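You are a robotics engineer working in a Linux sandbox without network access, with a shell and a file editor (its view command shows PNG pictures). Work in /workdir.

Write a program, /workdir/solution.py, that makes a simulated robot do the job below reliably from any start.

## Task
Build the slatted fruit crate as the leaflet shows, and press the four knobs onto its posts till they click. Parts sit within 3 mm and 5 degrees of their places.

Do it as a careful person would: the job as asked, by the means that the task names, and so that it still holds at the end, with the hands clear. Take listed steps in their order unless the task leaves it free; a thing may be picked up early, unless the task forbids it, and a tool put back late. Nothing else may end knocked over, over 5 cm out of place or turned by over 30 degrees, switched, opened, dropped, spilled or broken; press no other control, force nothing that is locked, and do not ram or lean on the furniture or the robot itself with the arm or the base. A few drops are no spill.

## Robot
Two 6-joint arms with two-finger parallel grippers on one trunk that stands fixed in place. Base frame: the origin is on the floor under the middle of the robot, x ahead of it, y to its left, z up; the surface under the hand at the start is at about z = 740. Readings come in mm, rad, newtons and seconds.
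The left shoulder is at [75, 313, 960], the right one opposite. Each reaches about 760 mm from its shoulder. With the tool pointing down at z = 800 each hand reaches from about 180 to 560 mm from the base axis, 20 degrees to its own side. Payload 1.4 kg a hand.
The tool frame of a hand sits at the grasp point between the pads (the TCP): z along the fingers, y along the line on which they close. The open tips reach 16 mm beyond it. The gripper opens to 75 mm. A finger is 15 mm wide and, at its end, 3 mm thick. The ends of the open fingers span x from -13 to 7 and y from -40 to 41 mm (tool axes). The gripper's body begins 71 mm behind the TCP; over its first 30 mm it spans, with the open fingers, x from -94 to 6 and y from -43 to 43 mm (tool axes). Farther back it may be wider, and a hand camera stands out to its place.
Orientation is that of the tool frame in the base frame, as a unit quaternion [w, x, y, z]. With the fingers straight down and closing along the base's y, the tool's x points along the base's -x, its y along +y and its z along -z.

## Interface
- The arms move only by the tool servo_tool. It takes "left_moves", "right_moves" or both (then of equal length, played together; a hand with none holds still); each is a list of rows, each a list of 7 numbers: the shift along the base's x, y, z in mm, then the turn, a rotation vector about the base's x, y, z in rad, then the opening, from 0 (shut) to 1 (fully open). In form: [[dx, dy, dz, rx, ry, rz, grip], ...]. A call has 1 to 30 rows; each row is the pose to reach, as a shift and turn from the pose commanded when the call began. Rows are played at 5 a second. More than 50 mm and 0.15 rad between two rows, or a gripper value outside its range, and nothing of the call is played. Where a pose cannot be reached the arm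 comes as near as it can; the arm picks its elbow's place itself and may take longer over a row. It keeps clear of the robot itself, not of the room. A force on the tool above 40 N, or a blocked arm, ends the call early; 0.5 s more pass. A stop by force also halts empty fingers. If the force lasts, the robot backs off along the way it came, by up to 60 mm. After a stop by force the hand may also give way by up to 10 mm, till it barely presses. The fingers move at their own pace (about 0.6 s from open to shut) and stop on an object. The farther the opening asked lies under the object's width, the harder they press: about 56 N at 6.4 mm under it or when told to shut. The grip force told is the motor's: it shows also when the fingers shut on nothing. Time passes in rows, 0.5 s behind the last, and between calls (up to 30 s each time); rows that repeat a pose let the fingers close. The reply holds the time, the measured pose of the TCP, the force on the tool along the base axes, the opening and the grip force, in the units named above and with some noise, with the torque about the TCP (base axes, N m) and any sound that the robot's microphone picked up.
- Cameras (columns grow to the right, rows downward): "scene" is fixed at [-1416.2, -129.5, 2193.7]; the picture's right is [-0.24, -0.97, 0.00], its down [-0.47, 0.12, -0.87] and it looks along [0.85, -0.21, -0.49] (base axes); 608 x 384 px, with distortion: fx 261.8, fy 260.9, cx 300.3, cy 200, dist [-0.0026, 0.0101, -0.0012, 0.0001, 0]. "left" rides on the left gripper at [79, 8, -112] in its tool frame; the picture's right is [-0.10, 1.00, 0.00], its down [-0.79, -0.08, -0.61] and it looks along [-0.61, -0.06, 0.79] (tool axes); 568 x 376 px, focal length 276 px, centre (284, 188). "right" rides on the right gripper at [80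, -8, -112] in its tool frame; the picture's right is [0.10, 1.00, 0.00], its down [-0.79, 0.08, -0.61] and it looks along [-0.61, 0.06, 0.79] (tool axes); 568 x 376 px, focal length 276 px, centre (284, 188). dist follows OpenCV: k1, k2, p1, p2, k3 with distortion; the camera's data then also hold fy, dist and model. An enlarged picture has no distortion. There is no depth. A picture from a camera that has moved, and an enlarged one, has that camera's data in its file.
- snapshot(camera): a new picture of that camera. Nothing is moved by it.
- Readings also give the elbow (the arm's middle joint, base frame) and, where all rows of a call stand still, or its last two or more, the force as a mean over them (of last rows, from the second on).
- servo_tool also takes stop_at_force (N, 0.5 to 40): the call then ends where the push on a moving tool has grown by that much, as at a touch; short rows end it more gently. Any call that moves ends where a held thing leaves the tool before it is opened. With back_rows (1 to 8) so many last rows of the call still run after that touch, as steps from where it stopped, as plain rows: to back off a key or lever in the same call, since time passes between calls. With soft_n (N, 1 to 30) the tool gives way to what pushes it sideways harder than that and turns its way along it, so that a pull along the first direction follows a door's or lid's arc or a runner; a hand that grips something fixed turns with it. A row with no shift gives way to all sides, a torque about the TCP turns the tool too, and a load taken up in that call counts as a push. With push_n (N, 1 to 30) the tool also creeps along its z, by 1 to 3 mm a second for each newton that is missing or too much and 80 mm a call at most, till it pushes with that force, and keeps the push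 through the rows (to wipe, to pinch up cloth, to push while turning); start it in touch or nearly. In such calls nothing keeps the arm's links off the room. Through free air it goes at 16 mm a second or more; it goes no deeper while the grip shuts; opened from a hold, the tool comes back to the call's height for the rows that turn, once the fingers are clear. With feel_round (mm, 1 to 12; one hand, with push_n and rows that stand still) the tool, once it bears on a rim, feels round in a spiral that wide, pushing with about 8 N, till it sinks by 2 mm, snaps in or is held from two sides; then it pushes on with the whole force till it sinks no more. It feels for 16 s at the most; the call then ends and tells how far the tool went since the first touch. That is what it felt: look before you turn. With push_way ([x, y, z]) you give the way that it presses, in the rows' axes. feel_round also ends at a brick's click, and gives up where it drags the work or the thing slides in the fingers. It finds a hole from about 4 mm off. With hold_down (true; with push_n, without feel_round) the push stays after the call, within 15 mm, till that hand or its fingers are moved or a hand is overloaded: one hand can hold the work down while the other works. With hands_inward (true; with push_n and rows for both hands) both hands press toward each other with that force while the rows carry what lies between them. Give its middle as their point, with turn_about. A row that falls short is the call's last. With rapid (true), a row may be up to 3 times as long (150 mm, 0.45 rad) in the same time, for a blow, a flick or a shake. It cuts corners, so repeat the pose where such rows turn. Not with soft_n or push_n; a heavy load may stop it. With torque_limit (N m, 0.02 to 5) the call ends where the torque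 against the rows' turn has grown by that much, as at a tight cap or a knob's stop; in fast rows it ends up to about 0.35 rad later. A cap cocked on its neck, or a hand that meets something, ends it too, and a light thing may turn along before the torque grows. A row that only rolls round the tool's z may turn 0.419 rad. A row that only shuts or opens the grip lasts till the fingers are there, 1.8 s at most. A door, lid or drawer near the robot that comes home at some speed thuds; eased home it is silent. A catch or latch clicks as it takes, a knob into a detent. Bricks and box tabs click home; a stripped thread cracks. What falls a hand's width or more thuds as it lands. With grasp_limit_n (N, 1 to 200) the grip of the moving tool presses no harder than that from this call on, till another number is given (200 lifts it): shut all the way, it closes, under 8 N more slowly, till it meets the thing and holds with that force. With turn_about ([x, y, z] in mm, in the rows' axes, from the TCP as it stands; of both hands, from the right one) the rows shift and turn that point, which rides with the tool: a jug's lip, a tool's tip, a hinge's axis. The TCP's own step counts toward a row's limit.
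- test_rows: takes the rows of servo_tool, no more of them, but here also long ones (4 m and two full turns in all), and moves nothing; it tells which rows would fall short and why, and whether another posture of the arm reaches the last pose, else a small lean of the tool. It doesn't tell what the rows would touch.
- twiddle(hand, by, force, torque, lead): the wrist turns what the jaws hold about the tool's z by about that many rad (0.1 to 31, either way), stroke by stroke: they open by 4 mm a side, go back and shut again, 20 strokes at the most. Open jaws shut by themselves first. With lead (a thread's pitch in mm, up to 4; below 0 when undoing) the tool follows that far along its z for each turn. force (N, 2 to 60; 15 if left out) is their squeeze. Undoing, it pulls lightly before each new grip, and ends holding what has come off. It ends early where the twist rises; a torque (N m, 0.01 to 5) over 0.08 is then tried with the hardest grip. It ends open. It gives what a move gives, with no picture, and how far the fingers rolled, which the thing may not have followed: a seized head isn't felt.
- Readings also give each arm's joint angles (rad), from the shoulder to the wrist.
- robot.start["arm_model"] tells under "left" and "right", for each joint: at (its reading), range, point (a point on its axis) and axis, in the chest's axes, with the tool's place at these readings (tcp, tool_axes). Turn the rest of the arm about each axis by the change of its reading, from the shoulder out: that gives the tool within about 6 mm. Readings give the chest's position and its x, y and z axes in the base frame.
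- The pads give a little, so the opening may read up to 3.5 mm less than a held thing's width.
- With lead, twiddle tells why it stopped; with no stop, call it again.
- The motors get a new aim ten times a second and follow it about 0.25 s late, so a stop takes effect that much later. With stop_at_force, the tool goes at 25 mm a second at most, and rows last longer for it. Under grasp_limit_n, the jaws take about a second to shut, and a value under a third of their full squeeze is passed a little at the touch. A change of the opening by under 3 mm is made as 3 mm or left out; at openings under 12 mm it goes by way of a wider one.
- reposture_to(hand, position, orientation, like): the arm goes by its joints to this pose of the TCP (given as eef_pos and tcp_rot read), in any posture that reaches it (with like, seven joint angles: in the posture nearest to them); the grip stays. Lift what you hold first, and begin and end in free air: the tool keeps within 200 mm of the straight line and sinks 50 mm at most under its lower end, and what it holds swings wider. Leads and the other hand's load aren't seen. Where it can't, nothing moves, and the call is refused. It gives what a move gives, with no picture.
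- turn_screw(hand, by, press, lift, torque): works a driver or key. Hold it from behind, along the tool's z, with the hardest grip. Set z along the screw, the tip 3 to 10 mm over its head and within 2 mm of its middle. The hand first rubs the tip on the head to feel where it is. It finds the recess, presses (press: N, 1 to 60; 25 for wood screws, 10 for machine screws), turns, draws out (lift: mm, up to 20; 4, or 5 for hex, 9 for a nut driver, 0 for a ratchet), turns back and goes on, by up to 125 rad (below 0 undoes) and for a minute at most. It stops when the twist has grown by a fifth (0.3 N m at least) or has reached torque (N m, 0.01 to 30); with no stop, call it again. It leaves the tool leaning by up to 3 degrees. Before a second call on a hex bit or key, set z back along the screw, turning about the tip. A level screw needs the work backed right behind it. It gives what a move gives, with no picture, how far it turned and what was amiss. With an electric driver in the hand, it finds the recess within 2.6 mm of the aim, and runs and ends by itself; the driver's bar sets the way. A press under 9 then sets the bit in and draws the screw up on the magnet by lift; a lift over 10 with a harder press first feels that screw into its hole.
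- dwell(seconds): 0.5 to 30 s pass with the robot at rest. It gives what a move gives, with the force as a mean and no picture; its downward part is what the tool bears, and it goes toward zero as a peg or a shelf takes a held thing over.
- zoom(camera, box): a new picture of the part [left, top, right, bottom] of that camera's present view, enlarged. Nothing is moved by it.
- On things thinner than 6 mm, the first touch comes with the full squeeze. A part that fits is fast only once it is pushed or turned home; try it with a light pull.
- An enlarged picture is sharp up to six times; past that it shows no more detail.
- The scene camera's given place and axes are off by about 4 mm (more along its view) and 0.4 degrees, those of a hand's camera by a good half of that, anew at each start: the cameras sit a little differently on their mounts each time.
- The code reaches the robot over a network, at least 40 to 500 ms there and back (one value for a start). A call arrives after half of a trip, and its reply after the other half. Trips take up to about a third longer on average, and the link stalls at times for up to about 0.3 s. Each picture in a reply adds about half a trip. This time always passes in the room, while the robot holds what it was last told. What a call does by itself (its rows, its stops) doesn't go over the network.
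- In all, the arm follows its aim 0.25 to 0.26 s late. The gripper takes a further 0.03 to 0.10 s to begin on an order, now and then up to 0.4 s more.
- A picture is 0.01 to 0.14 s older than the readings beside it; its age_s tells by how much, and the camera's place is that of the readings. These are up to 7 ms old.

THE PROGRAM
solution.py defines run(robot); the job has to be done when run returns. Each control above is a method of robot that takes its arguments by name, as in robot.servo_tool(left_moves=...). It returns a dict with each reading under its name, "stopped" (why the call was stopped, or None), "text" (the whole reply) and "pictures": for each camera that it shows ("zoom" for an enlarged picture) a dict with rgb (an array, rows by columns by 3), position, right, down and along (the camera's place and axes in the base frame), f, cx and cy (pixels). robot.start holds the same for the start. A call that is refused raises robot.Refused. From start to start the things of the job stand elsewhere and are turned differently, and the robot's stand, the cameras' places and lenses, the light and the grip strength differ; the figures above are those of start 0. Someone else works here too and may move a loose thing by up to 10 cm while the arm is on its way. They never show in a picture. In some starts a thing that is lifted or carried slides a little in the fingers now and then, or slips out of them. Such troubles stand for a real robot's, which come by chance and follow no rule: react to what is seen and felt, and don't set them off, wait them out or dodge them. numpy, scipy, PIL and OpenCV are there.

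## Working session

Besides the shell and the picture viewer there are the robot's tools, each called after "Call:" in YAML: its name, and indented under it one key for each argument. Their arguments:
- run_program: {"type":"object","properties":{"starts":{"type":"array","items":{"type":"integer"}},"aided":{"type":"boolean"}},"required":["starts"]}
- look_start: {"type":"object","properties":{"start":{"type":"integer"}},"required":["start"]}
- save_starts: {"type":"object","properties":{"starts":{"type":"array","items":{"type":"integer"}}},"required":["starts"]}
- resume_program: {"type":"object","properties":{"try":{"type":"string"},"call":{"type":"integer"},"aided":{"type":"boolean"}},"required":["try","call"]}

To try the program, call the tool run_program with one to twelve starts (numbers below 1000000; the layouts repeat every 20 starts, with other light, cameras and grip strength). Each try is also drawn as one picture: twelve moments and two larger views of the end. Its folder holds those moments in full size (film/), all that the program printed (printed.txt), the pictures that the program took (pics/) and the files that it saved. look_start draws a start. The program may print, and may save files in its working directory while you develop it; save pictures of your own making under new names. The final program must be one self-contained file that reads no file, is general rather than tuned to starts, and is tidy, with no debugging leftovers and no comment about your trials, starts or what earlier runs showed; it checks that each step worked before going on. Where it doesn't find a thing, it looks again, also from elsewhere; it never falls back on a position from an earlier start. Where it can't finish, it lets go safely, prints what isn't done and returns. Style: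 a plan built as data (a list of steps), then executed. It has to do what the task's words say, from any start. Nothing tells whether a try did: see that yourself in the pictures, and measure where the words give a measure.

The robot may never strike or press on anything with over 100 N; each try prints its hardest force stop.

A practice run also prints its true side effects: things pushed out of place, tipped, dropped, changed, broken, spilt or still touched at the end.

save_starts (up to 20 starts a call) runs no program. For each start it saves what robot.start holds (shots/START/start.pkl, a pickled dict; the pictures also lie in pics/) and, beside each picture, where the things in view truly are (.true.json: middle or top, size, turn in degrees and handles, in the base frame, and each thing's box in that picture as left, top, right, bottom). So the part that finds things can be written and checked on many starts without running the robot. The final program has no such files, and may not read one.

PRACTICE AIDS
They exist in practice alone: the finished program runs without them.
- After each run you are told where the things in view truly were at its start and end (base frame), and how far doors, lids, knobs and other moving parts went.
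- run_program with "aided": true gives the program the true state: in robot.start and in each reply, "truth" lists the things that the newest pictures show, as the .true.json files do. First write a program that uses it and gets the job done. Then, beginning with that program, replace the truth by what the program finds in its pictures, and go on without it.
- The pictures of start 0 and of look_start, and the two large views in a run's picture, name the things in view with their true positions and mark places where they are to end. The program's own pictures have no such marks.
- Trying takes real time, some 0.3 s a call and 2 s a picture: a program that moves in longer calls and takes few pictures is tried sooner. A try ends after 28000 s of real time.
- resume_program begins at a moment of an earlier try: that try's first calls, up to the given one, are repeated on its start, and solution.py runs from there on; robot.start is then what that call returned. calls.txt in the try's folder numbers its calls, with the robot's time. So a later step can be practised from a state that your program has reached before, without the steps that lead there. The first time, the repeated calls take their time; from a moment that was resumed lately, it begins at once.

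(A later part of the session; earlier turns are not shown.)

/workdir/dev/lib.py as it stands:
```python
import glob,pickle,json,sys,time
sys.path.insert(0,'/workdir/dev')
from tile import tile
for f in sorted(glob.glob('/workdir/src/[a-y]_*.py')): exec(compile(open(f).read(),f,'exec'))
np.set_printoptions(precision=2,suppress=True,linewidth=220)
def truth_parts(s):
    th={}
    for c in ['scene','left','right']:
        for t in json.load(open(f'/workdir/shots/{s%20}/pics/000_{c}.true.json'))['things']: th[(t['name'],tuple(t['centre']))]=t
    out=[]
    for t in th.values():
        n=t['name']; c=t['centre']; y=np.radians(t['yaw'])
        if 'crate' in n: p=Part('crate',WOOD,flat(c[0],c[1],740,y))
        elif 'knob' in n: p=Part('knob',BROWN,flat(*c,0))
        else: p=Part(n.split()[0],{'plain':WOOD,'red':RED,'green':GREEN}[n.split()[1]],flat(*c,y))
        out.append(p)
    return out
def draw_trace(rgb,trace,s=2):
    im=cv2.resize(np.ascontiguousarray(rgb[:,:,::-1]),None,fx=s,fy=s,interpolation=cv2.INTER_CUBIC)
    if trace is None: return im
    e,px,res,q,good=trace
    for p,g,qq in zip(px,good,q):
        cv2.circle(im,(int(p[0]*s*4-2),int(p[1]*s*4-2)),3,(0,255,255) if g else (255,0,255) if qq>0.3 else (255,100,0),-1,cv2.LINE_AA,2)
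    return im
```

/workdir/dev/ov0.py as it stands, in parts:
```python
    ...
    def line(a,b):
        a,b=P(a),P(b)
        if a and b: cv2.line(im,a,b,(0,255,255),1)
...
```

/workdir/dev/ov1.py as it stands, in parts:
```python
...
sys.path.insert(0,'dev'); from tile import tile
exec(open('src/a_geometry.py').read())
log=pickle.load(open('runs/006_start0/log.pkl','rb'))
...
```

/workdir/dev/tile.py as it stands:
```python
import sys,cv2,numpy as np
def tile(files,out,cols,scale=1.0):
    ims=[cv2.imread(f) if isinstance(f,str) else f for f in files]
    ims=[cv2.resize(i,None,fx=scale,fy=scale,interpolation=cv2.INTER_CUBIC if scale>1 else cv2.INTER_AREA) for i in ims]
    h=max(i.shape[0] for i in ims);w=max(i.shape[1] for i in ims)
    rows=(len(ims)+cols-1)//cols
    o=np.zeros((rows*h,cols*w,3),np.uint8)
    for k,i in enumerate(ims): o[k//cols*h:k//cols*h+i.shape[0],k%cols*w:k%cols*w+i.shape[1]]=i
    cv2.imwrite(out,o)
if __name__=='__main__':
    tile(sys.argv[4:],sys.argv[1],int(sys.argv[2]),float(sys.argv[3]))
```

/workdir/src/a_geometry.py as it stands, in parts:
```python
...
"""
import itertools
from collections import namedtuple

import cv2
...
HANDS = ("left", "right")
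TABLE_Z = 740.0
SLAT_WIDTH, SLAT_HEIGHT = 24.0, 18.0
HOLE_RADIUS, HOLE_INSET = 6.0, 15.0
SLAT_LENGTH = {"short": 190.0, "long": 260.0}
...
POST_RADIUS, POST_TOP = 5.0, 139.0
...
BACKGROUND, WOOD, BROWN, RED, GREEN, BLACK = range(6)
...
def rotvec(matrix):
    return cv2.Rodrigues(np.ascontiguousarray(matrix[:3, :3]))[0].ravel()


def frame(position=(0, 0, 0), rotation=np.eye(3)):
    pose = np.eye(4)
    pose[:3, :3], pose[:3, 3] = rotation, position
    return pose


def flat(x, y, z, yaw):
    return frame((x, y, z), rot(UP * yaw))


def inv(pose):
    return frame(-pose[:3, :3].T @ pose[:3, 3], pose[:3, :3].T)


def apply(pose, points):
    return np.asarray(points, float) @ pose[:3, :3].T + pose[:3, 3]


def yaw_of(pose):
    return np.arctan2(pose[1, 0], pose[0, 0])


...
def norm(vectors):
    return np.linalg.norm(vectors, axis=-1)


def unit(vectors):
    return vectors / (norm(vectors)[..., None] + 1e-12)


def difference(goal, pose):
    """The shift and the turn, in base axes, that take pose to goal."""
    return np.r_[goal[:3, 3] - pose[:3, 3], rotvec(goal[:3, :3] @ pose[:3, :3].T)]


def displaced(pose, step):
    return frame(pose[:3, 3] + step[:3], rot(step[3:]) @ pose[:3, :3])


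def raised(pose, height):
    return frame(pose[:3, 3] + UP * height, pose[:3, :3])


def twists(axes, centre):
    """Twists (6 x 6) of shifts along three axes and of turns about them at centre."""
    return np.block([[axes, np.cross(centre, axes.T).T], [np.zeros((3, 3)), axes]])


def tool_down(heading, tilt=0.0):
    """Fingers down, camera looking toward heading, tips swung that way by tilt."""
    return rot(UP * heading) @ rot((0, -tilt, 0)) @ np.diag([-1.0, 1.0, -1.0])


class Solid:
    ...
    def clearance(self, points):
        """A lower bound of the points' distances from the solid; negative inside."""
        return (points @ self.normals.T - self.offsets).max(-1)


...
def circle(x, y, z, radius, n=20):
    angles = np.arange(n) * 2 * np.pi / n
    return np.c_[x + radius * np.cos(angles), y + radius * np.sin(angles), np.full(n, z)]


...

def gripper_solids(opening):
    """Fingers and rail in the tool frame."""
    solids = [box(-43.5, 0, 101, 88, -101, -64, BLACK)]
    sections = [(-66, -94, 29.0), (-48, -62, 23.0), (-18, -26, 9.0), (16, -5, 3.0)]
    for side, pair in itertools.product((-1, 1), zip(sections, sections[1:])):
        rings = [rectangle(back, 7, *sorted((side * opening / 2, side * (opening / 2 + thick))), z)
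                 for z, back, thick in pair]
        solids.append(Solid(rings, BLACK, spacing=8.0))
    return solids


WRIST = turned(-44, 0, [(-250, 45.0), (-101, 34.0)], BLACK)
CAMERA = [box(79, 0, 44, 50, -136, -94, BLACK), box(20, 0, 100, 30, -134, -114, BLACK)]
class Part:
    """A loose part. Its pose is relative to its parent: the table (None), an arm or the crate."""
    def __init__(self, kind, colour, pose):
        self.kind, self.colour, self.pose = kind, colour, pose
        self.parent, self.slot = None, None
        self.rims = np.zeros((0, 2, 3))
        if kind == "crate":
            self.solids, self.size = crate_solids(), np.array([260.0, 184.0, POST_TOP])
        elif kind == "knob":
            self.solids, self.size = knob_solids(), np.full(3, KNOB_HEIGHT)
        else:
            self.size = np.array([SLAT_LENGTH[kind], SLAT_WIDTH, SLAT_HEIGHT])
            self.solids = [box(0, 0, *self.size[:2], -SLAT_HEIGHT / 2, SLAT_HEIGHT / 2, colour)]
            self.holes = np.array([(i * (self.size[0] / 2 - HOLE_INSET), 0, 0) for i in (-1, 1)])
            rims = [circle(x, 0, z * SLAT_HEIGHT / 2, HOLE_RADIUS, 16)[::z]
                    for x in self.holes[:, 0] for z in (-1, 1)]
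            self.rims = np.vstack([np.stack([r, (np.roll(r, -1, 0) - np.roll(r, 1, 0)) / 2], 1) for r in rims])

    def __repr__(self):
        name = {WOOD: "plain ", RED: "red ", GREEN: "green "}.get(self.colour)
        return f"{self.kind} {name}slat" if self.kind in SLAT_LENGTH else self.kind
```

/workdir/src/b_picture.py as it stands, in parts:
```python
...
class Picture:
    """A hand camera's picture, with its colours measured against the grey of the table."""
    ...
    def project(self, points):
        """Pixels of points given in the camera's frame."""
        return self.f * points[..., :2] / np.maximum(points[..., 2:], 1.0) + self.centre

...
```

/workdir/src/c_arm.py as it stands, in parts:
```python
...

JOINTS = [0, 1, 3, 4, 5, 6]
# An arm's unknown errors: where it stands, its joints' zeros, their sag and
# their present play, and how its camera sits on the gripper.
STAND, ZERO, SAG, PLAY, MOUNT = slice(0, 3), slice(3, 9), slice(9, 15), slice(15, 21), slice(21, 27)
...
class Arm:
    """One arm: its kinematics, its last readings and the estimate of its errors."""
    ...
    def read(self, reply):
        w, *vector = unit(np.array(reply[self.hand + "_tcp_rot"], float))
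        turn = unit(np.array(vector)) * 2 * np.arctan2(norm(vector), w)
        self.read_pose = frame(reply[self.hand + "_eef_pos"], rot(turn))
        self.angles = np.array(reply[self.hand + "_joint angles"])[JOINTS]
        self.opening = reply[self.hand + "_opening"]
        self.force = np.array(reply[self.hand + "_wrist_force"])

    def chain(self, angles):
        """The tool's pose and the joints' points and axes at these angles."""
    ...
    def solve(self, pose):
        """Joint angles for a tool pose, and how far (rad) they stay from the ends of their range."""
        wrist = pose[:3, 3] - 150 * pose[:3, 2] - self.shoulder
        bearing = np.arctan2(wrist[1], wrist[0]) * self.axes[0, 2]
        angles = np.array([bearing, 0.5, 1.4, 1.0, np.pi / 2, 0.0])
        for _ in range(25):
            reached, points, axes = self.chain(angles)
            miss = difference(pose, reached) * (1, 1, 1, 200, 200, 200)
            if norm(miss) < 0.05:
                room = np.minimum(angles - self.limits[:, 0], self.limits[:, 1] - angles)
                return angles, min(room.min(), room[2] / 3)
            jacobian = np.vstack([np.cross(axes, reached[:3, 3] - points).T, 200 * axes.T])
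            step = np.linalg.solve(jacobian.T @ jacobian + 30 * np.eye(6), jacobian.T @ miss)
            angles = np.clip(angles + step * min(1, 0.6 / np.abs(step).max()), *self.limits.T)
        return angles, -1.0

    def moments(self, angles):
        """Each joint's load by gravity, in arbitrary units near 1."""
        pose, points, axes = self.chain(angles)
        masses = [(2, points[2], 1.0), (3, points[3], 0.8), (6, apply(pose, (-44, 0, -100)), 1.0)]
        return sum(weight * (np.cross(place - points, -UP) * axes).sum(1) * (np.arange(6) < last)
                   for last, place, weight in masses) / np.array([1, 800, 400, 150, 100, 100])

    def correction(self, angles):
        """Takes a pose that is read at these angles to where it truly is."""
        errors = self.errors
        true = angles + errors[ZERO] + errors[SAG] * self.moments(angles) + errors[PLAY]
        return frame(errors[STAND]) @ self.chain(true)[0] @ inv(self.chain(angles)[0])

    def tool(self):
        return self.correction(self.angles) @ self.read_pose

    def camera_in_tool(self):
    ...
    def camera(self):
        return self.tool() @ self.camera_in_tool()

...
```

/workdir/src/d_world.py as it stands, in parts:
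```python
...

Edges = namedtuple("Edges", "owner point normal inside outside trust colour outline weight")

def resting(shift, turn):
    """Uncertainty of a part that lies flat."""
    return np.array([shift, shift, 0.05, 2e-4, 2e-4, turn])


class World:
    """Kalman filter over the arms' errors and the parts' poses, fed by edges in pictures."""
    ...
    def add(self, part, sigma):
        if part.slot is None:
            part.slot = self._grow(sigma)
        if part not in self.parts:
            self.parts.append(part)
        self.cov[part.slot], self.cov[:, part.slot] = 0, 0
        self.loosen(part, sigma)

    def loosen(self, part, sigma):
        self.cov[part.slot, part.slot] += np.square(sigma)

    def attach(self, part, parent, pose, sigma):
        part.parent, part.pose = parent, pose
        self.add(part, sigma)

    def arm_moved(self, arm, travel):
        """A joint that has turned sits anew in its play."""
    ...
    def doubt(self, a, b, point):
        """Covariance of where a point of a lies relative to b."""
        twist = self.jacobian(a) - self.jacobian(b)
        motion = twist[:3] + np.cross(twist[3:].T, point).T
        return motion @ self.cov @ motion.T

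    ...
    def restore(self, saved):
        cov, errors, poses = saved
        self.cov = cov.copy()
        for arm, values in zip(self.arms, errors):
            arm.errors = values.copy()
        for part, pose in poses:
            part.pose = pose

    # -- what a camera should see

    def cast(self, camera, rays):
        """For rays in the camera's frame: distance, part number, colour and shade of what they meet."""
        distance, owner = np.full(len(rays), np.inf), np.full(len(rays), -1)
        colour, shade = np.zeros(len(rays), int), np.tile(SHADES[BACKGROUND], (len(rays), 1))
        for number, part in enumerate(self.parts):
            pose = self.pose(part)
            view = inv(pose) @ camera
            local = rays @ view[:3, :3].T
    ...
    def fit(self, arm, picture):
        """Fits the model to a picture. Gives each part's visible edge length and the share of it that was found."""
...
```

```bash
cd /workdir && cat > dev/tips.py <<'E'
exec(open('/workdir/dev/lib.py').read())
ims=[]
for s in range(6):
  d=pickle.load(open(f'shots/{s}/start.pkl','rb'))
  for h in HANDS:
    a=Arm(h,d); p=Picture(d['pictures'][h]); rgb=d['pictures'][h]['rgb']
    for side in(-1,1):
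        u=p.project(apply(inv(a.mount),[(7,side*37.5,16),(7,side*40.5,16),(-13,side*37.5,16),(7,side*37.5,-10)]))
        c=u[0].astype(int)-(30,20); im=cv2.resize(np.ascontiguousarray(rgb[c[1]:c[1]+60,c[0]:c[0]+60,::-1]),None,fx=4,fy=4,interpolation=cv2.INTER_CUBIC)
        im=(255*(im/255.)**0.6).astype(np.uint8)
        for q in u: cv2.circle(im,tuple(((q-c)*4).astype(int)),2,(0,0,255),-1)
        ims.append(im)
tile(ims,'dev/t.png',8)
E
python3 dev/tips.py; ls runs/006_start0/pics | head -40
```

```text
000_left.json
000_left.png
000_right.json
000_right.png
000_scene.json
000_scene.png
005_right.json
005_right.png
006_zoom.json
006_zoom.png
009_right.json
009_right.png
010_zoom.json
010_zoom.png
013_left.json
013_left.png
015_left.json
015_left.png
020_right.json
020_right.png
024_right.json
024_right.png
026_right.json
026_right.png
029_right.json
029_right.png
031_right.json
031_right.png
035_right.json
035_right.png
```

View /workdir/dev/t.png

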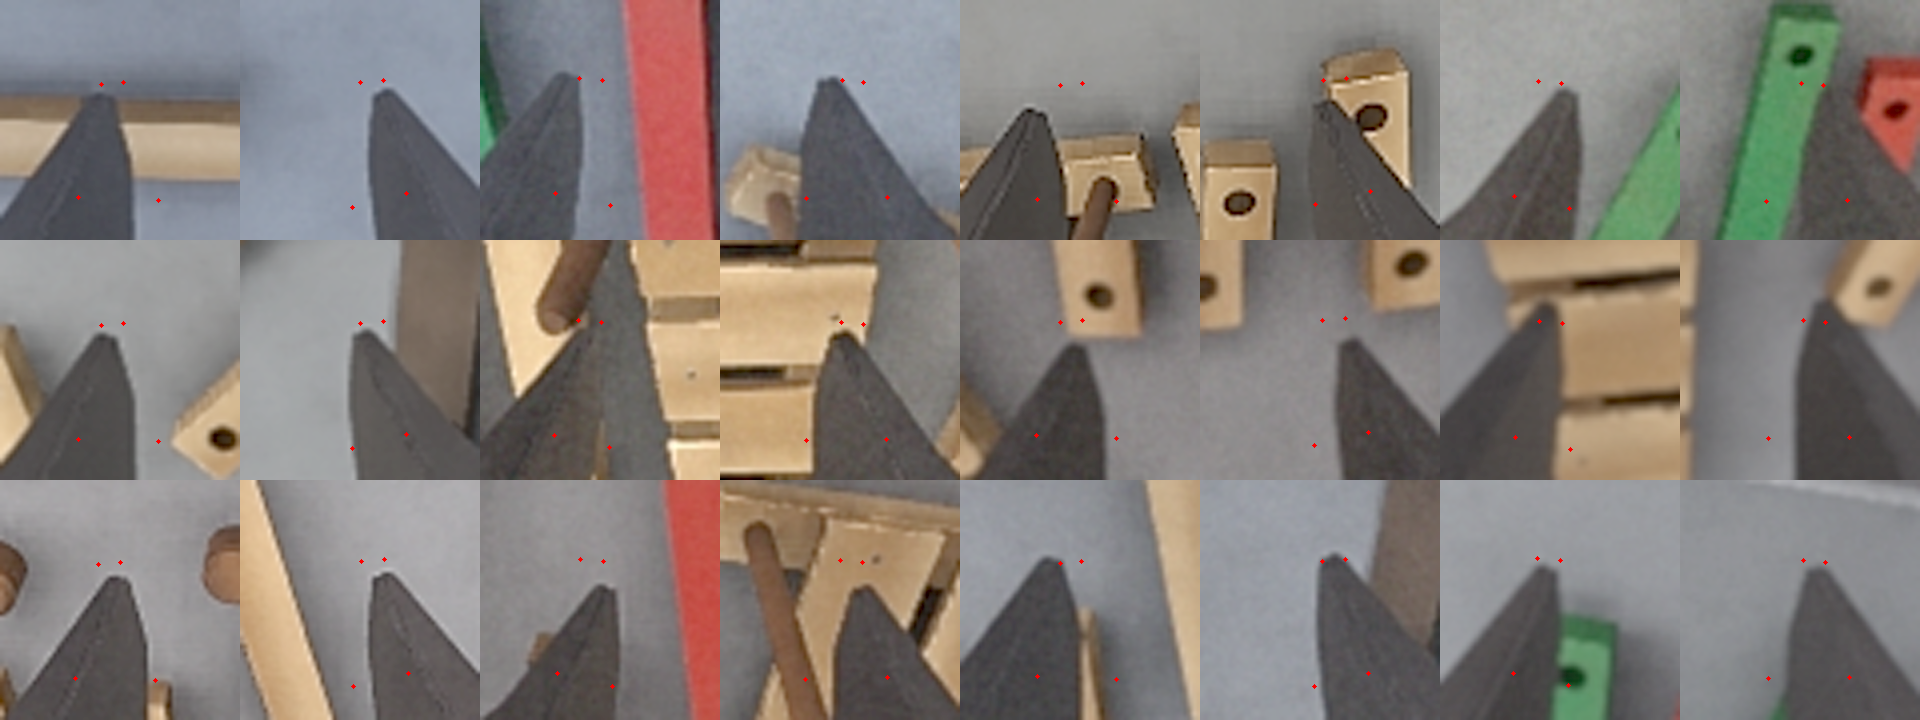

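```bash
cd /workdir && python3 - <<'E'
import re
p='src/a_geometry.py'; s=open(p).read()
s=s.replace("import itertools\nfrom collections import namedtuple\n","import functools\nimport itertools\nfrom collections import namedtuple\n")
s=s.replace('''def gripper_solids(opening):
    """Fingers and rail in the tool frame."""''','''@functools.lru_cache(None)
def gripper_solids(opening):
    """Rail and fingers in the tool frame."""''')
s=s.replace('''def twists(axes''','''def line(start, goal, step, turn=0.11):
    """Poses along the straight way to goal, at most step and turn apart."""
    way = difference(goal, start)
    count = int(max(norm(way[:3]) / step, norm(way[3:]) / turn)) + 1
    return [displaced(start, way * k / count) for k in range(1, count + 1)]


def twists(axes''')
s=s.replace('''            self.rims = np.vstack([np.stack([r, (np.roll(r, -1, 0) - np.roll(r, 1, 0)) / 2], 1) for r in rims])
''','''            self.rims = np.vstack([np.stack([r, (np.roll(r, -1, 0) - np.roll(r, 1, 0)) / 2], 1) for r in rims])
        points = np.vstack([p for solid in self.solids for p in (solid.corners, solid.points)])
        self.cloud = points[np.unique(points // 4, axis=0, return_index=True)[1]]
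''')
open(p,'w').write(s)

p='src/c_arm.py'; s=open(p).read()
s=s.replace('''        self.opening = reply[self.hand + "_opening"]
''','''        self.opening = round(reply[self.hand + "_opening"])
''')
s=s.replace('''                room = np.minimum(angles - self.limits[:, 0], self.limits[:, 1] - angles)
                return angles, min(room.min(), room[2] / 3)
''','''                room = np.minimum(angles - self.limits[:, 0], self.limits[:, 1] - angles).min()
                return angles, min(room, (angles[2] - STRAIGHT_ELBOW) / 3)
''')
s=s.replace("JOINTS = [0, 1, 3, 4, 5, 6]\n","JOINTS = [0, 1, 3, 4, 5, 6]\nSTRAIGHT_ELBOW = 0.24\n")
s=s.replace('''    def correction(self, angles):
        """Takes a pose that is read at these angles to where it truly is."""
        errors = self.errors
        true = angles + errors[ZERO] + errors[SAG] * self.moments(angles) + errors[PLAY]
        return frame(errors[STAND]) @ self.chain(true)[0] @ inv(self.chain(angles)[0])

    def tool(self):
        return self.correction(self.angles) @ self.read_pose
''','''    def joint_errors(self, angles):
        return self.errors[ZERO] + self.errors[SAG] * self.moments(angles) + self.errors[PLAY]

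    def correction(self, angles):
        """Takes a pose that is read at these angles to where it truly is."""
        true = self.chain(angles + self.joint_errors(angles))[0]
        return frame(self.errors[STAND]) @ true @ inv(self.chain(angles)[0])

    def tool(self):
        return self.correction(self.angles) @ self.read_pose

    def as_read(self, pose):
        """What the readings will say when the tool truly is at pose."""
        angles = self.solve(frame(-self.errors[STAND]) @ pose)[0]
        return inv(self.correction(angles - self.joint_errors(angles))) @ pose
''')
open(p,'w').write(s)

p='src/d_world.py'; s=open(p).read()
s=s.replace('''    # -- what a camera should see
''','''    def clearances(self, tools, opening, load=None, ignore=(), fingers=True):
        """For each tool pose, the distance of the hand and its load (a part and its pose) from all else."""
        gripper = gripper_solids(opening)
        bodies = [(solid, np.eye(4)) for solid in gripper[:None if fingers else 1] + CAMERA + [WRIST]]
        if load:
            bodies += [(solid, load[1]) for solid in load[0].solids]
        corners = np.vstack([apply(pose, solid.corners) for solid, pose in bodies])
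        others = [(p, self.pose(p)) for p in self.parts if p not in ignore and p.parent not in self.arms]
        cloud = np.vstack([apply(pose, p.cloud) for p, pose in others] + [np.zeros((0, 3))])
        obstacles = [(solid, inv(pose), apply(pose, solid.centre)) for p, pose in others for solid in p.solids]
        result = []
        for tool in tools:
            tips = apply(tool, corners)
            nearest = min(FAR, tips[:, 2].min() - TABLE_Z)
            around = cloud[((cloud > tips.min(0) - FAR) & (cloud < tips.max(0) + FAR)).all(1)]
            for solid, pose in bodies if len(around) else ():
                nearest = min(nearest, solid.clearance(apply(inv(tool @ pose), around)).min())
            low = tips[tips[:, 2] < TABLE_Z + POST_TOP + FAR]
            for solid, into, centre in obstacles if len(low) else ():
                if norm(centre - tool[:3, 3]) < solid.radius + 220:
                    nearest = min(nearest, solid.clearance(apply(into, low)).min())
            result.append(nearest)
        return np.array(result)

    # -- what a camera should see
''')
s=s.replace('''Edges = namedtuple(''','''FAR = 30.0
Edges = namedtuple(''')
open(p,'w').write(s)
E
cat > src/f_rig.py <<'E'


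# ---------------------------------------------------------------- moving and looking

FULL_OPENING = 75.0
REACH_MARGIN = 0.1


class Failure(Exception):
    """A step did not work."""


class Rig:
    """The robot and its model of the table. All poses are true ones, not readings."""

    def __init__(self, robot):
        self.robot = robot
        self.arms = [Arm(hand, robot.start) for hand in HANDS]
        self.world = World(self.arms)

    def servo(self, arm, steps, **options):
        rows = [[*map(float, step), arm.grip] for step in steps]
        reply = self.robot.servo_tool(**{arm.hand + "_moves": rows}, **options)
        before = arm.angles
        for each in self.arms:
            each.read(reply)
        self.world.arm_moved(arm, arm.angles - before)
        return reply

    def follow(self, arm, poses, **options):
        """Takes the tool through poses, one row each."""
        readings = [arm.read_pose] + [arm.as_read(pose) for pose in poses]
        for first in range(0, len(poses), 24):
            steps = [difference(pose, readings[first]) for pose in readings[first + 1:first + 25]]
            reply = self.servo(arm, steps, **options)
            if reply["stopped"]:
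                break
        return reply

    def straight(self, arm, goal, step=15.0, **options):
        return self.follow(arm, line(arm.tool(), goal, step), **options)

    def set_opening(self, arm, opening):
        arm.grip = opening / FULL_OPENING
        return self.servo(arm, np.zeros((3, 6)))

    @staticmethod
    def swing(arm, start, goal):
        """Poses from start to goal along which the joints turn evenly."""
        first, last = arm.solve(start)[0], arm.solve(goal)[0]
        for count in itertools.count(1):
            poses = [start] + [arm.chain(first + (last - first) * k / count)[0] for k in range(1, count)] + [goal]
            steps = np.array([difference(b, a) for a, b in zip(poses, poses[1:])])
            if norm(steps[:, :3]).max() < 35 and norm(steps[:, 3:]).max() < 0.12:
                return poses[1:]

    @staticmethod
    def drawn_in(arm, pose, height, radius):
        """A reachable pose like this one, at least so high and at most so far from the shoulder."""
        outward = (pose[:3, 3] - arm.shoulder) * (1, 1, 0)
        pose = raised(pose, max(0, height - pose[2, 3]))
        for back in np.arange(max(0, norm(outward) - radius), 300, 10):
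            moved = frame(-unit(outward) * back) @ pose
            if arm.solve(moved)[1] > REACH_MARGIN:
                break
        return moved

    def travel(self, arm, goal):
        """Goes to goal by the lowest way that keeps clear of everything."""
        start, load = arm.tool(), arm.load and (arm.load, arm.load.pose)
        opening = max(arm.opening, round(arm.grip * FULL_OPENING))
        needed = min(20.0, self.world.clearances([start, goal], opening, load).min()) - 1.5
        routes = [[self.swing(arm, start, goal)]] if norm(difference(goal, start)[:3]) < 150 or not load else []
        for height, radius in itertools.product((820, 870, 935, 970), (420, 330, 520)):
            up, over = (self.drawn_in(arm, pose, height, radius) for pose in (start, goal))
            routes.append([line(start, up, 25), self.swing(arm, up, over), line(over, goal, 25)])
        best = -np.inf, None
        for legs in routes:
            poses = [start] + sum(legs, [])
            dense = [p for a, b in zip(poses, poses[1:]) for p in line(a, b, 14, 0.07)]
            best = max(best, (self.world.clearances(dense, opening, load).min(), legs), key=lambda pair: pair[0])
            if best[0] >= needed:
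                break
        if best[0] < min(needed, 5.0):
            raise Failure("there is no free way for the arm")
        for leg in best[1]:
            if len(leg) > 1 or leg is best[1][-1] or norm(difference(leg[0], arm.tool())[:3]) > 5:
                if self.follow(arm, leg)["stopped"]:
                    raise Failure("the arm was stopped on its way")

    def snapshot(self, arm):
        picture = Picture(self.robot.snapshot(camera=arm.hand)["pictures"][arm.hand])
        arm.read_pose = picture.read_pose @ inv(arm.mount)
        return picture
E
cat > dev/recorder.py <<'E'


class Recorder:
    """DEV: logs all calls for replay."""
    def __init__(self, robot):
        self.robot, self.start, self.Refused, self.log = robot, robot.start, robot.Refused, []
        self.log.append(('start', {}, robot.start))
    def __getattr__(self, name):
        def call(**kw):
            r = getattr(self.robot, name)(**kw)
            k = dict(r)
            k['pictures'] = {n: dict(p, rgb=cv2.imencode('.png', p['rgb'])[1]) for n, p in r.get('pictures', {}).items()}
            self.log.append((name, kw, k))
            return r
        return call
    def save(self):
        import pickle
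        pickle.dump(self.log, open('log.pkl', 'wb'))


def truth_list(reply):
    t = reply['truth']
    return t if isinstance(t, list) else t['things']


def parts_from_truth(things):
    out = []
    for t in things:
        n = t['name']; c = t['centre']; y = np.radians(t['yaw'])
        if 'crate' in n: p = Part('crate', WOOD, flat(c[0], c[1], 740, y))
        elif 'knob' in n: p = Part('knob', BROWN, flat(*c, 0))
        elif 'slat' in n: p = Part(n.split()[0], {'plain': WOOD, 'red': RED, 'green': GREEN}[n.split()[1]], flat(*c, y))
        else: continue
        if not any(norm(q.pose[:3, 3] - p.pose[:3, 3]) < 3 for q in out): out.append(p)
    return out
np.set_printoptions(precision=2, suppress=True, linewidth=200)
E
cat > dev/probe1.py <<'E'


def slat_hold(kind, from_hole, tilt):
    height = 3.5 - SLAT_HEIGHT / 2 + 16 * np.cos(tilt) + 7 * np.sin(tilt)
    return frame((HOLE_INSET + from_hole - SLAT_LENGTH[kind] / 2, 0, height), tool_down(0, tilt))


def run(robot):
    rec = Recorder(robot)
    try: probe(rec)
    finally: rec.save()


def probe(robot):
    R = Rig(robot); W = R.world; L, arm = R.arms
    for p in parts_from_truth(truth_list(robot.start)): W.add(p, resting(0.5, 0.008 if p.kind != 'knob' else 1e-3))
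    crate = [p for p in W.parts if p.kind == 'crate'][0]
    def look(a, tag=''):
        pic = R.snapshot(a); b = a.camera(); sup = W.fit(a, pic); d = difference(a.camera(), b)
        print(len(robot.log), tag, 'innov', d[:3], np.degrees(d[3:]), ' '.join('%s:%.0f/%.2f' % (p.kind[0], *v) for p, v in sup.items() if v[0] > 30))
        if a.load: print('    inhand', (inv(a.load.pose) @ np.eye(4))[:3, 3], np.degrees(rotvec(inv(a.load.pose) @ inv(hold))), 'mount', a.errors[MOUNT][:3])
    R.travel(L, frame((200, 450, 980), tool_down(0.3, 0.1)))
    for p, h in (((380, -250, 950), 0), ((380, -350, 930), 0.6), ((380, -120, 930), -0.5)):
        R.travel(arm, frame(p, tool_down(h, 0.1))); look(arm)
    def pick(part, hold, opening):
        arm.grip = opening / 75
        R.travel(arm, raised(W.pose(part) @ hold, 70)); look(arm, 'hover')
        R.straight(arm, raised(W.pose(part) @ hold, 25)); look(arm, 'low')
        print('   miss', difference(raised(W.pose(part) @ hold, 25), arm.tool()))
        R.straight(arm, raised(W.pose(part) @ hold, 22))
        r = R.straight(arm, W.pose(part) @ hold, 6); look(arm, 'at')
        print('   miss', difference(W.pose(part) @ hold, arm.tool()), r['right_wrist_force'])
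        r = R.set_opening(arm, 0); print('   grip', r['right_opening'], r['right_gripper_force'], r['stopped'])
    crate.pose = crate.pose @ flat(0, 0, 0, np.pi * (abs(yaw_of(crate.pose)) > 1.57))
    longs = sorted([p for p in W.parts if p.kind == 'long'], key=lambda p: -p.pose[1, 3])
    for part, side, bottom, tilt in ((longs[1], -1, 15, 0.15), (longs[2], -1, 33, 0.15), (longs[3], 1, 15, 0.3)):
        part.pose = part.pose @ flat(0, 0, 0, np.pi * (abs(yaw_of(part.pose)) > 1.57))
        hold = slat_hold('long', 55, tilt)
        pick(part, hold, 40)
        held = inv(arm.tool()) @ W.pose(part); ideal = inv(hold)
        d = difference(held, ideal); print('   held', d); d[[1, 3, 5]] = 0
        W.attach(part, arm, displaced(ideal, d), np.array([1.5, 0.3, 1.5, 0.01, 0.02, 0.01])); arm.load = part
        look(arm, 'shut')
        R.straight(arm, raised(arm.tool(), 40)); W.loosen(part, np.array([1, 0.1, 1, 0.003, 0.02, 0.003])); look(arm, 'lifted')
        def goal(h): return W.pose(crate) @ frame((0, 80 * side, h + 9)) @ inv(part.pose)
        R.travel(arm, frame((0, -25, 0)) @ goal(139 + 15)); look(arm, 'aside')
        R.straight(arm, goal(139 + 10)); look(arm, 'above')
        for k in range(4):
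            R.straight(arm, goal(139 + 3), 4); look(arm, 'align')
            rel = inv(W.pose(crate)) @ W.pose(part); e = apply(rel, part.holes) - [(-115, 80 * side, 151), (115, 80 * side, 151)]
            print('   holes off', e.ravel(), 'sd', [np.sqrt(np.diag(W.doubt(part, crate, apply(W.pose(part), h)))) for h in part.holes])
            if abs(e[:, :2]).max() < 0.8: break
        for h in (139 - 8, 139 - 25, bottom + 20):
            r = R.straight(arm, goal(h), 4); W.loosen(part, np.array([1, 0.1, 1, 0.003, 0.02, 0.003])); W.loosen(crate, resting(1, 0.005)); look(arm, 'down')
            rel = inv(W.pose(crate)) @ W.pose(part); e = apply(rel, part.holes) - [(-115, 80 * side, h + 9), (115, 80 * side, h + 9)]
            print('   holes off', e.ravel(), r['stopped'], r['right_wrist_force'], 'crate', crate.pose[:2, 3], np.degrees(yaw_of(crate.pose)))
        r = R.set_opening(arm, 38); print(r['text'][-300:])
        arm.load = None; W.attach(part, crate, frame((0, 80 * side, bottom + 9)), resting(0.6, 0.005))
        R.straight(arm, raised(arm.tool(), 740 + 139 + 35 - arm.tool()[2, 3])); look(arm, 'released')
    # crate drag
    post = apply(W.pose(crate), (-115, -80, 80))
    hold = inv(W.pose(crate)) @ frame(post + (0, 0, 25), tool_down(0, 0.3))
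    pick(crate, hold, 40)
    g = inv(W.pose(crate)) @ arm.tool()
    R.straight(arm, W.pose(crate) @ flat(-70, 0, 0, 0.0) @ g, 6)
    R.set_opening(arm, 40); crate.pose = crate.pose @ flat(-70, 0, 0, 0); W.loosen(crate, resting(3, 0.03)); look(arm, 'dragged')
    R.straight(arm, raised(arm.tool(), 80)); look(arm, 'dragged')
    print('crate', crate.pose[:2, 3], np.degrees(yaw_of(crate.pose)))
E
cat src/[a-y]_*.py dev/recorder.py dev/probe1.py > solution.py; python3 -c "import solution"
```

```text
(no output)
```

Call:
run_program:
  starts: [7]
  aided: true

```text
start 7: the program ran to its end; ended at 138 s after 106 calls; force stops 0; side effects: none; picture: runs/009_start7/film.png
truly, at the start (base frame, mm): crate floor middle [477.0, -198.0, 809.0], turned 176.0 degrees; short plain slat middle [526.0, -6.0, 749.0], turned 174.0 degrees; short plain slat middle [544.0, 67.0, 749.0], turned -8.0 degrees; long plain slat middle [483.0, -496.0, 749.0], turned -3.0 degrees; long plain slat middle [447.0, -336.0, 749.0], turned -2.0 degrees; short plain slat middle [579.0, 137.0, 749.0], turned -8.0 degrees; short plain slat middle [548.0, 192.0, 749.0], turned 1.0 degrees; long red slat middle [528.0, -391.0, 749.0], turned 0.0 degrees; long red slat middle [470.0, -546.0, 749.0], turned 0.0 degrees; short plain slat middle [546.0, 243.0, 749.0], turned 1.0 degrees; short plain slat middle [415.0, 316.0, 749.0], turned 1.0 degrees; long green slat middle [569.0, -610.0, 749.0], turned -177.0 degrees; long green slat middle [488.0, -439.0, 749.0], turned 2.0 degrees; corner knob middle [331.0, 236.0, 752.0], turned -100.0 degrees; corner knob middle [639.0, 372.0, 752.0], turned -49.0 degrees; corner knob middle [405.0, 84.0, 752.0], turned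 -11.0 degrees
truly, at the end (base frame, mm): crate floor middle [408.0, -195.0, 809.0], turned 176.0 degrees; short plain slat middle [526.0, -6.0, 749.0], turned 174.0 degrees; short plain slat middle [544.0, 67.0, 749.0], turned -8.0 degrees; long plain slat middle [554.0, -452.0, 749.0], turned -6.0 degrees; long plain slat middle [447.0, -336.0, 749.0], turned -2.0 degrees; short plain slat middle [579.0, 137.0, 749.0], turned -8.0 degrees; short plain slat middle [548.0, 192.0, 749.0], turned 1.0 degrees; long red slat middle [402.0, -274.0, 772.0], turned -4.0 degrees; long red slat middle [470.0, -546.0, 749.0], turned 0.0 degrees; short plain slat middle [546.0, 243.0, 749.0], turned 1.0 degrees; short plain slat middle [415.0, 316.0, 749.0], turned 1.0 degrees; long green slat middle [569.0, -610.0, 749.0], turned -177.0 degrees; long green slat middle [402.0, -274.0, 790.0], turned -4.0 degrees; corner knob middle [331.0, 236.0, 752.0], turned -100.0 degrees; corner knob middle [639.0, 372.0, 752.0], turned -49.0 degrees; corner knob middle [405.0, 84.0, 752.0], turned -11.0 degrees
 l:496/0.90 k:109/1.00
    inhand [-62.64   1.56  17.32] [-0.28  1.24 -0.96] mount [ 6.55  0.26 -1.72]
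   holes off [-1.29  3.3   3.21 -1.29  3.15  2.57] None [0.1, 0.5, 1.4] crate [ 477.37 -202.48] -3.713970212719668
89 down innov [-0.05  0.29  0.59] [-0.1   0.09  0.13] c:1330/0.46 s:483/0.99 s:536/0.98 l:309/0.00 l:171/1.00 s:481/0.99 s:210/0.93 l:56/0.63 s:106/0.92 l:495/0.94 k:67/1.00
    inhand [-63.29   2.08  18.93] [-0.2   2.29 -1.37] mount [ 6.58  0.27 -1.62]
   holes off [ 0.84 -0.11 -3.59  0.79  0.72  0.84] None [2.8, 1.8, 1.6] crate [ 477.35 -203.09] -3.6750209521001485
91 down innov [-0.24 -0.24 -0.41] [-0.15  0.05 -0.08] c:1259/0.51 s:433/1.00 s:465/0.99 l:135/0.15 s:338/0.98 s:109/0.82 l:40/0.42 l:338/0.92
    inhand [-63.49   1.98  18.67] [-0.21  2.36 -1.29] mount [ 6.6   0.27 -1.61]
   holes off [1.73 2.15 0.59 1.72 1.97 2.77] None [-0.5, -0.2, 1.1] crate [ 476.45 -206.14] -3.774618649605222
g: 38.1
right_gripper_force: 0.1
right_joint angles: [0.461, 0.611, 0.0, 1.742, 0.586, 1.698, 0.597]
right_elbow: [214.0, -224.2, 1176.0]
right joints allow a turn about the tool's z of: [1.396, -2.793]
chest position: [0.2, 0.0, 959.9]
chest axes: [[1.0, 0.0, 0.0], [0.0, 1.0, 0.0], [0.0, 0.0, 1.0]]
94 released innov [-0.55 -0.18 -0.1 ] [-0.2   0.09 -0.22] c:1525/0.33 s:500/0.99 s:539/0.98 l:246/0.61 l:253/0.99 s:522/0.99 s:322/0.64 l:63/0.80 s:229/0.59 l:501/0.89 k:115/1.00
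96 hover innov [-0.83 -3.11  0.43] [ 0.15 -0.26  0.09] c:1573/0.44 s:477/0.99 s:479/0.98 l:348/0.04 l:352/0.19 s:377/0.95 s:121/0.78 l:38/0.28 l:489/0.98 s:56/0.83 l:486/0.84 l:390/0.03
98 low innov [-1.2   0.03 -0.5 ] [ 0.05 -0.33 -0.15] c:1255/0.59 s:472/0.96 s:388/0.97 l:289/0.04 l:360/0.79 s:289/0.93 s:103/0.72 l:43/0.04 l:382/0.97 l:389/0.78 l:334/0.07
   miss [ 1.2   1.76 -1.5  -0.   -0.   -0.  ]
101 at innov [-0.14  0.27 -1.01] [ 0.03 -0.42  0.19] c:1000/0.62 s:465/0.96 s:343/0.95 l:267/0.04 l:354/0.90 s:269/0.95 s:82/0.67 l:43/0.00 l:315/0.97 l:335/0.82 l:253/0.05
   miss [-2.01 -0.97  0.19 -0.    0.   -0.  ] [-0.3, -0.3, 2.0]
   grip 9.1 55.8 None
105 dragged innov [-0.88  0.26  1.59] [-0.1   0.16 -0.13] c:1027/0.72 s:427/0.96 s:464/0.96 l:269/0.03 l:236/0.83 s:372/0.96 s:139/0.89 l:43/0.22 l:429/0.99 s:103/0.84 l:445/0.82 l:281/0.65
107 dragged innov [-0.49  0.39  1.62] [-0.03  0.05 -0.03] c:1639/0.55 s:495/0.97 s:523/0.95 l:341/0.04 l:389/0.69 s:463/0.95 s:220/0.81 l:42/0.78 l:619/0.99 s:173/0.87 l:609/0.83 l:383/0.75 k:117/1.00
crate [ 407.54 -194.63] -4.288174828021732
```

```bash
cd /workdir && cut -c1-170 runs/009_start7/printed.txt | head -100
```

```text
4  innov [-5.88 -5.64 -0.23] [-0.18 -1.86  3.63] c:2622/0.63 s:398/0.98 s:525/0.98 l:580/0.98 l:366/0.58 s:497/0.98 s:238/0.91 l:451/1.00 l:466/1.00 s:158/0.94 l:375/0.90
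6  innov [ 0.26 -1.1   0.07] [ 0.03 -0.22  0.35] c:2262/0.72 s:111/0.84 l:399/0.97 l:522/0.79 l:533/0.98 l:271/0.99 s:68/0.73 s:345/0.99 l:385/0.91 k:93/0.92 k:47/1.00
8  innov [-1.62  1.18 -0.51] [-0.2   0.16  0.28] c:2559/0.64 s:490/0.99 s:521/1.00 l:406/0.77 l:436/0.95 s:366/0.99 l:238/0.97 l:242/1.00 l:376/0.69 l:400/0.78 k:44/1.00
10 hover innov [-1.5  -2.09 -1.38] [-0.    0.02  0.05] c:1296/0.73 l:421/1.00 l:297/0.98 l:438/0.98 l:453/0.99 l:453/0.78 l:260/0.94
12 low innov [-0.61 -1.   -0.7 ] [-0.02 -0.   -0.05] c:948/0.73 l:374/1.00 l:262/1.00 l:384/1.00 l:346/1.00 l:309/0.86 l:228/0.61
   miss [ 0.36 -0.53  0.53  0.    0.   -0.  ]
15 at innov [ 0.27  0.65 -0.28] [-0.04  0.03  0.13] c:644/0.78 l:309/0.96 l:236/1.00 l:316/1.00 l:261/0.91 l:240/0.92 l:211/0.60
   miss [-1.7  -1.52  0.07 -0.01 -0.   -0.  ] [-1.7, -0.5, 1.3]
   grip 23.4 55.3 None
   held [ 1.54 -1.41 -0.38  0.01 -0.    0.  ]
17 shut innov [ 0.    0.02 -0.02] [ 0.02 -0.01  0.01] c:688/0.78 l:358/0.96 l:264/1.00 l:329/0.95 l:261/0.91 l:240/0.91 l:241/0.59
    inhand [-58.27  -0.8   11.7 ] [0.07 0.83 0.76] mount [ 6.02  0.38 -0.84]
19 lifted innov [-0.46 -0.99 -1.03] [ 0.06  0.02 -0.03] c:1161/0.76 l:459/0.99 l:289/1.00 l:335/0.93 l:377/0.99 l:327/0.83 l:292/0.96
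    inhand [-58.5   -0.86  12.65] [0.18 0.78 0.82] mount [ 6.06  0.37 -0.91]
23 aside innov [-0.19 -1.53  0.54] [ 0.08 -0.13  0.  ] c:1894/0.64 s:471/0.99 s:315/0.96 l:589/0.98 l:308/0.98 s:202/0.93 l:331/0.90 l:541/1.00 l:510/0.88 l:600/0.99
    inhand [-58.47  -0.83  12.66] [0.22 0.71 0.77] mount [ 6.06  0.34 -0.93]
25 above innov [-0.1  -0.62 -0.06] [-0.01 -0.02  0.15] c:1663/0.68 s:542/0.99 s:372/0.98 l:582/0.99 l:463/0.60 s:261/0.97 l:331/0.90 l:427/0.94 l:400/0.87 l:613/0.99
    inhand [-58.45  -0.82  12.63] [0.26 0.64 0.74] mount [ 6.05  0.33 -0.95]
27 align innov [-0.15  0.31 -0.09] [0.02 0.03 0.1 ] c:1673/0.66 s:518/0.98 s:348/0.98 l:581/0.97 l:448/0.62 s:233/0.96 l:331/0.92 l:417/0.93 l:397/0.92 l:618/0.99
    inhand [-58.44  -0.81  12.61] [0.3  0.6  0.72] mount [ 6.05  0.33 -0.97]
   holes off [ 0.09  0.66 -0.78  0.09  0.64 -1.93] sd [array([0.1 , 0.11, 0.2 ]), array([0.1 , 0.16, 0.49])]
29 down innov [ 0.16 -0.04  0.06] [-0.01 -0.03  0.03] c:1646/0.68 s:489/0.99 s:327/0.98 l:570/0.95 l:437/0.61 s:214/0.97 l:331/0.93 l:396/0.90 l:382/0.88 l:616/0.99
    inhand [-58.31  -0.73  12.34] [0.37 0.31 0.58] mount [ 6.03  0.33 -0.98]
   holes off [-0.34 -0.25  2.26 -0.34 -0.36  1.01] None [0.8, 0.1, 0.3] crate [ 478.02 -197.6 ] -3.776194398170787
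31 down innov [0.02 0.26 0.25] [-0.06 -0.01  0.04] c:1634/0.70 s:438/0.99 s:293/0.98 l:532/0.95 l:409/0.70 s:184/0.94 l:327/0.92 l:323/0.88 l:337/0.87 l:622/1.00
    inhand [-58.3   -0.74  12.22] [0.48 0.21 0.54] mount [ 6.02  0.33 -0.97]
   holes off [-0.92 -0.72 -0.18 -0.92 -0.9   0.32] None [2.3, 0.6, 0.5] crate [ 478.11 -197.69] -3.7613718009109562
33 down innov [ 0.44 -1.22 -0.36] [-0.02 -0.16 -0.01] c:1053/0.81 s:267/0.98 s:131/0.90 l:298/0.98 l:307/0.99 l:242/0.90 l:78/0.93 l:154/0.79 l:446/1.00
    inhand [-58.27  -0.75  11.54] [0.54 0.6  0.49] mount [ 5.99  0.32 -0.98]
   holes off [-0.08 -0.72 -1.36 -0.09 -1.12  0.75] None [-4.7, -0.2, 0.7] crate [ 478.72 -198.15] -3.6335683921814197
ng: 38.2
right_gripper_force: 0.2
right_joint angles: [0.056, 0.569, 0.0, 1.859, 0.595, 1.581, 0.173]
right_elbow: [221.9, -291.1, 1183.0]
right joints allow a turn about the tool's z of: [1.92, -2.269]
chest position: [0.2, 0.0, 959.9]
chest axes: [[1.0, 0.0, 0.0], [0.0, 1.0, 0.0], [0.0, 0.0, 1.0]]
36 released innov [ 0.42 -0.29 -0.09] [ 0.02 -0.04  0.1 ] c:2055/0.65 s:531/0.99 s:359/0.98 l:577/0.98 l:377/0.61 s:246/0.97 l:384/0.84 l:435/0.95 l:410/0.87 l:599/0.99
38 hover innov [-1.05 -0.87 -0.41] [ 0.12 -0.11 -0.06] c:1089/0.69 l:279/0.70 l:444/1.00 l:406/0.00 l:434/1.00 l:510/0.84 l:445/0.98
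40 low innov [-0.64 -0.5  -0.41] [ 0.05 -0.09 -0.06] c:517/0.78 l:270/0.93 l:367/1.00 l:258/0.00 l:375/1.00 l:375/0.77 l:368/0.99
   miss [-1.71 -0.84  2.2  -0.    0.01 -0.01]
43 at innov [-0.02  0.27 -0.44] [ 0.06 -0.13  0.12] c:407/0.66 l:243/0.98 l:310/1.00 l:218/0.00 l:319/1.00 l:320/0.76 l:317/0.99
   miss [-0.13 -0.89 -0.26 -0.   -0.    0.  ] [-5.9, 1.7, 1.2]
   grip 23.2 54.9 None
   held [ 0.24 -0.72  0.09 -0.    0.    0.  ]
45 shut innov [ 0.01 -0.15 -0.37] [ 0.02  0.03 -0.06] c:407/0.66 l:271/1.00 l:332/1.00 l:218/0.00 l:354/1.00 l:323/0.78 l:320/0.93
    inhand [-59.95  -0.66  11.4 ] [0.02 0.71 0.51] mount [ 6.27  0.1  -0.66]
47 lifted innov [ 0.57  0.56 -0.41] [0.04 0.01 0.11] c:757/0.65 l:331/0.91 l:434/1.00 l:329/0.00 l:465/1.00 l:450/0.80 l:326/0.94
    inhand [-60.03  -0.77  11.6 ] [0.13 0.61 0.58] mount [ 6.27  0.1  -0.67]
51 aside innov [0.06 0.01 0.51] [-0.03 -0.06  0.22] c:1889/0.64 s:467/1.00 s:308/0.96 l:588/0.98 l:305/1.00 s:195/0.98 l:543/0.99 l:508/0.85 l:327/0.93
    inhand [-60.    -0.75  11.53] [0.1  0.62 0.54] mount [ 6.26  0.11 -0.69]
53 above innov [-0.02 -0.54  0.09] [0.03 0.02 0.05] c:1673/0.67 s:541/0.99 s:369/0.99 l:589/0.99 l:465/0.61 s:260/0.96 l:434/0.96 l:412/0.88 l:327/0.93
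    inhand [-59.99  -0.73  11.57] [0.09 0.49 0.51] mount [ 6.25  0.1  -0.72]
55 align innov [-0.1   0.02  0.16] [-0.   -0.03  0.02] c:1675/0.68 s:514/0.99 s:349/0.98 l:583/0.97 l:451/0.61 s:230/0.97 l:421/0.92 l:404/0.87 l:326/0.95
    inhand [-59.98  -0.72  11.58] [0.08 0.43 0.5 ] mount [ 6.25  0.1  -0.73]
   holes off [ 0.32  0.    0.74  0.32 -0.61  0.33] sd [array([0.11, 0.1 , 0.2 ]), array([0.11, 0.16, 0.51])]
57 down innov [ 0.15 -0.44  0.14] [-0.    0.02 -0.11] c:1645/0.66 s:480/0.99 s:319/0.98 l:567/0.94 l:432/0.61 s:206/0.94 l:394/0.89 l:381/0.89 l:327/0.95
    inhand [-59.86  -0.63  11.39] [0.04 0.14 0.41] mount [ 6.23  0.11 -0.74]
   holes off [-0.08 -0.52  0.31 -0.09 -0.71 -0.65] None [-1.2, 0.1, 0.2] crate [ 478.19 -197.72] -3.7282397474910955
59 down innov [ 0.16 -0.26  0.38] [-0.01 -0.   -0.03] c:1614/0.67 s:432/1.00 s:285/0.99 l:536/0.94 l:413/0.70 s:177/0.93 l:328/0.88 l:346/0.86 l:324/0.95
    inhand [-59.88  -0.65  11.4 ] [0.07 0.04 0.37] mount [ 6.22  0.11 -0.74]
   holes off [0.18 0.17 0.94 0.17 0.22 0.34] None [-0.5, 0.8, 1.1] crate [ 478.38 -197.74] -3.6875979173880906
61 down innov [0.43 0.34 0.05] [-0.03 -0.07  0.1 ] c:1167/0.79 s:299/0.99 s:164/0.96 l:344/0.99 l:333/1.00 s:49/0.94 l:30/0.71 l:106/0.98 l:195/0.84 l:258/0.91
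    inhand [-59.93  -0.67  11.31] [0.11 0.19 0.34] mount [ 6.23  0.12 -0.72]
   holes off [-0.47  0.22 -1.61 -0.48  0.    0.42] None [-2.4, -0.9, 0.6] crate [ 478.54 -197.79] -3.645147581531626
ning: 38.2
right_gripper_force: 0.1
right_joint angles: [0.063, 0.52, 0.0, 1.855, 0.639, 1.592, 0.18]
right_elbow: [211.0, -290.1, 1189.0]
right joints allow a turn about the tool's z of: [1.92, -2.269]
chest position: [0.2, 0.0, 959.9]
chest axes: [[1.0, 0.0, 0.0], [0.0, 1.0, 0.0], [0.0, 0.0, 1.0]]
64 released innov [ 0.46 -0.33  0.07] [-0.02  0.01  0.02] c:2009/0.66 s:529/0.99 s:358/0.98 l:591/0.97 l:378/0.60 s:245/0.99 l:450/0.95 l:428/0.92 l:402/0.87
66 hover innov [-1.18 -1.01 -0.04] [ 0.17  0.01 -0.11] c:462/0.83 l:387/1.00 l:491/1.00 l:242/0.09 l:280/0.96 l:357/0.72 l:317/0.04
68 low innov [0.48 3.12 3.85] [-0.52  1.39 -0.31] c:349/0.45 l:386/0.00 l:388/0.34 l:175/0.24 l:253/1.00 l:283/0.58 l:247/0.26
   miss [ 1.37 -1.26  0.06  0.01 -0.02  0.  ]
71 at innov [-1.96  2.41  2.54] [ 0.06  1.29 -0.2 ] c:162/0.66 l:335/0.00 l:270/0.30 l:146/0.40 l:236/0.87 l:256/0.52 l:219/0.41
   miss [ 0.72 -1.35 -1.16  0.   -0.01  0.  ] [-0.1, 0.1, 1.7]
   grip 0.0 40.9 None
   held [-0.02  0.31  0.79 -0.01 -0.    0.  ]
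73 shut innov [-0.67  0.04  0.68] [-0.11  0.18 -0.16] c:163/0.70 l:366/0.00 l:282/0.28 l:143/0.46 l:307/0.89 l:334/0.47 l:214/0.42
    inhand [-60.24  -0.    12.67] [-0.    0.07 -0.  ] mount [ 6.21  0.03 -0.35]
75 lifted innov [-1.84 -0.68 -1.13] [ 0.87 -0.21  0.35] c:412/0.72 l:366/0.00 l:420/0.89 l:184/0.08 l:361/1.00 l:447/0.83 l:270/0.06
    inhand [-60.24  -0.    12.67] [-0.    0.07 -0.  ] mount [ 6.2   0.04 -0.51]
79 aside innov [ 1.18  0.1  -3.44] [-0.05 -0.21  0.09] c:1080/0.42 s:522/0.93 s:563/0.91 l:311/0.18 l:277/0.11 s:514/0.97 s:238/0.93 l:66/0.84 s:120/0.91 l:47/0.00 l:459/
    inhand [-62.71   1.56  17.32] [-0.27  1.18 -0.96] mount [ 6.44  0.32 -1.64]
81 above innov [ 0.48  0.41 -3.25] [-0.06 -0.18  0.12] c:1237/0.40 s:499/0.97 s:540/0.95 l:332/0.00 l:287/0.08 s:524/0.98 s:347/0.77 l:63/0.85 s:247/0.86 l:485/0.93 k:99/
    inhand [-62.63   1.56  17.22] [-0.28  1.17 -0.96] mount [ 6.51  0.27 -1.78]
83 align innov [-0.34  0.73 -0.52] [-0.   -0.06  0.23] c:1250/0.37 s:497/0.97 s:540/0.94 l:330/0.00 l:281/0.09 s:525/0.96 s:351/0.71 l:63/0.89 s:250/0.74 l:493/0.93 k:113
    inhand [-62.6    1.56  17.2 ] [-0.28  1.17 -0.97] mount [ 6.54  0.25 -1.81]
   holes off [-1.03  1.15  1.56 -1.03  1.74  1.03] sd [array([0.79, 0.24, 1.07]), array([0.77, 0.75, 3.06])]
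85 align innov [-0.3   0.23  0.11] [-0.01 -0.01  0.02] c:1234/0.39 s:498/0.96 s:539/0.95 l:330/0.00 l:281/0.09 s:521/0.98 s:337/0.75 l:63/0.76 s:246/0.79 l:489/0.92 k:113
    inhand [-62.61   1.56  17.22] [-0.28  1.22 -0.96] mount [ 6.57  0.23 -1.84]
   holes off [-0.26  0.25  1.09 -0.26  0.37  0.88] sd [array([0.75, 0.23, 1.01]), array([0.73, 0.74, 3.02])]
87 down innov [0.14 0.26 2.2 ] [-0.14 -0.02 -0.17] c:1263/0.39 s:494/0.99 s:532/0.98 l:335/0.00 l:210/0.99 s:514/0.99 s:280/0.82 l:60/0.67 s:180/0.72 l:496/0.90 k:109/1.0
    inhand [-62.64   1.56  17.32] [-0.28  1.24 -0.96] mount [ 6.55  0.26 -1.72]
   holes off [-1.29  3.3   3.21 -1.29  3.15  2.57] None [0.1, 0.5, 1.4] crate [ 477.37 -202.48] -3.713970212719668
89 down innov [-0.05  0.29  0.59] [-0.1   0.09  0.13] c:1330/0.46 s:483/0.99 s:536/0.98 l:309/0.00 l:171/1.00 s:481/0.99 s:210/0.93 l:56/0.63 s:106/0.92 l:495/0.94 k:67/1
    inhand [-63.29   2.08  18.93] [-0.2   2.29 -1.37] mount [ 6.58  0.27 -1.62]
   holes off [ 0.84 -0.11 -3.59  0.79  0.72  0.84] None [2.8, 1.8, 1.6] crate [ 477.35 -203.09] -3.6750209521001485
```

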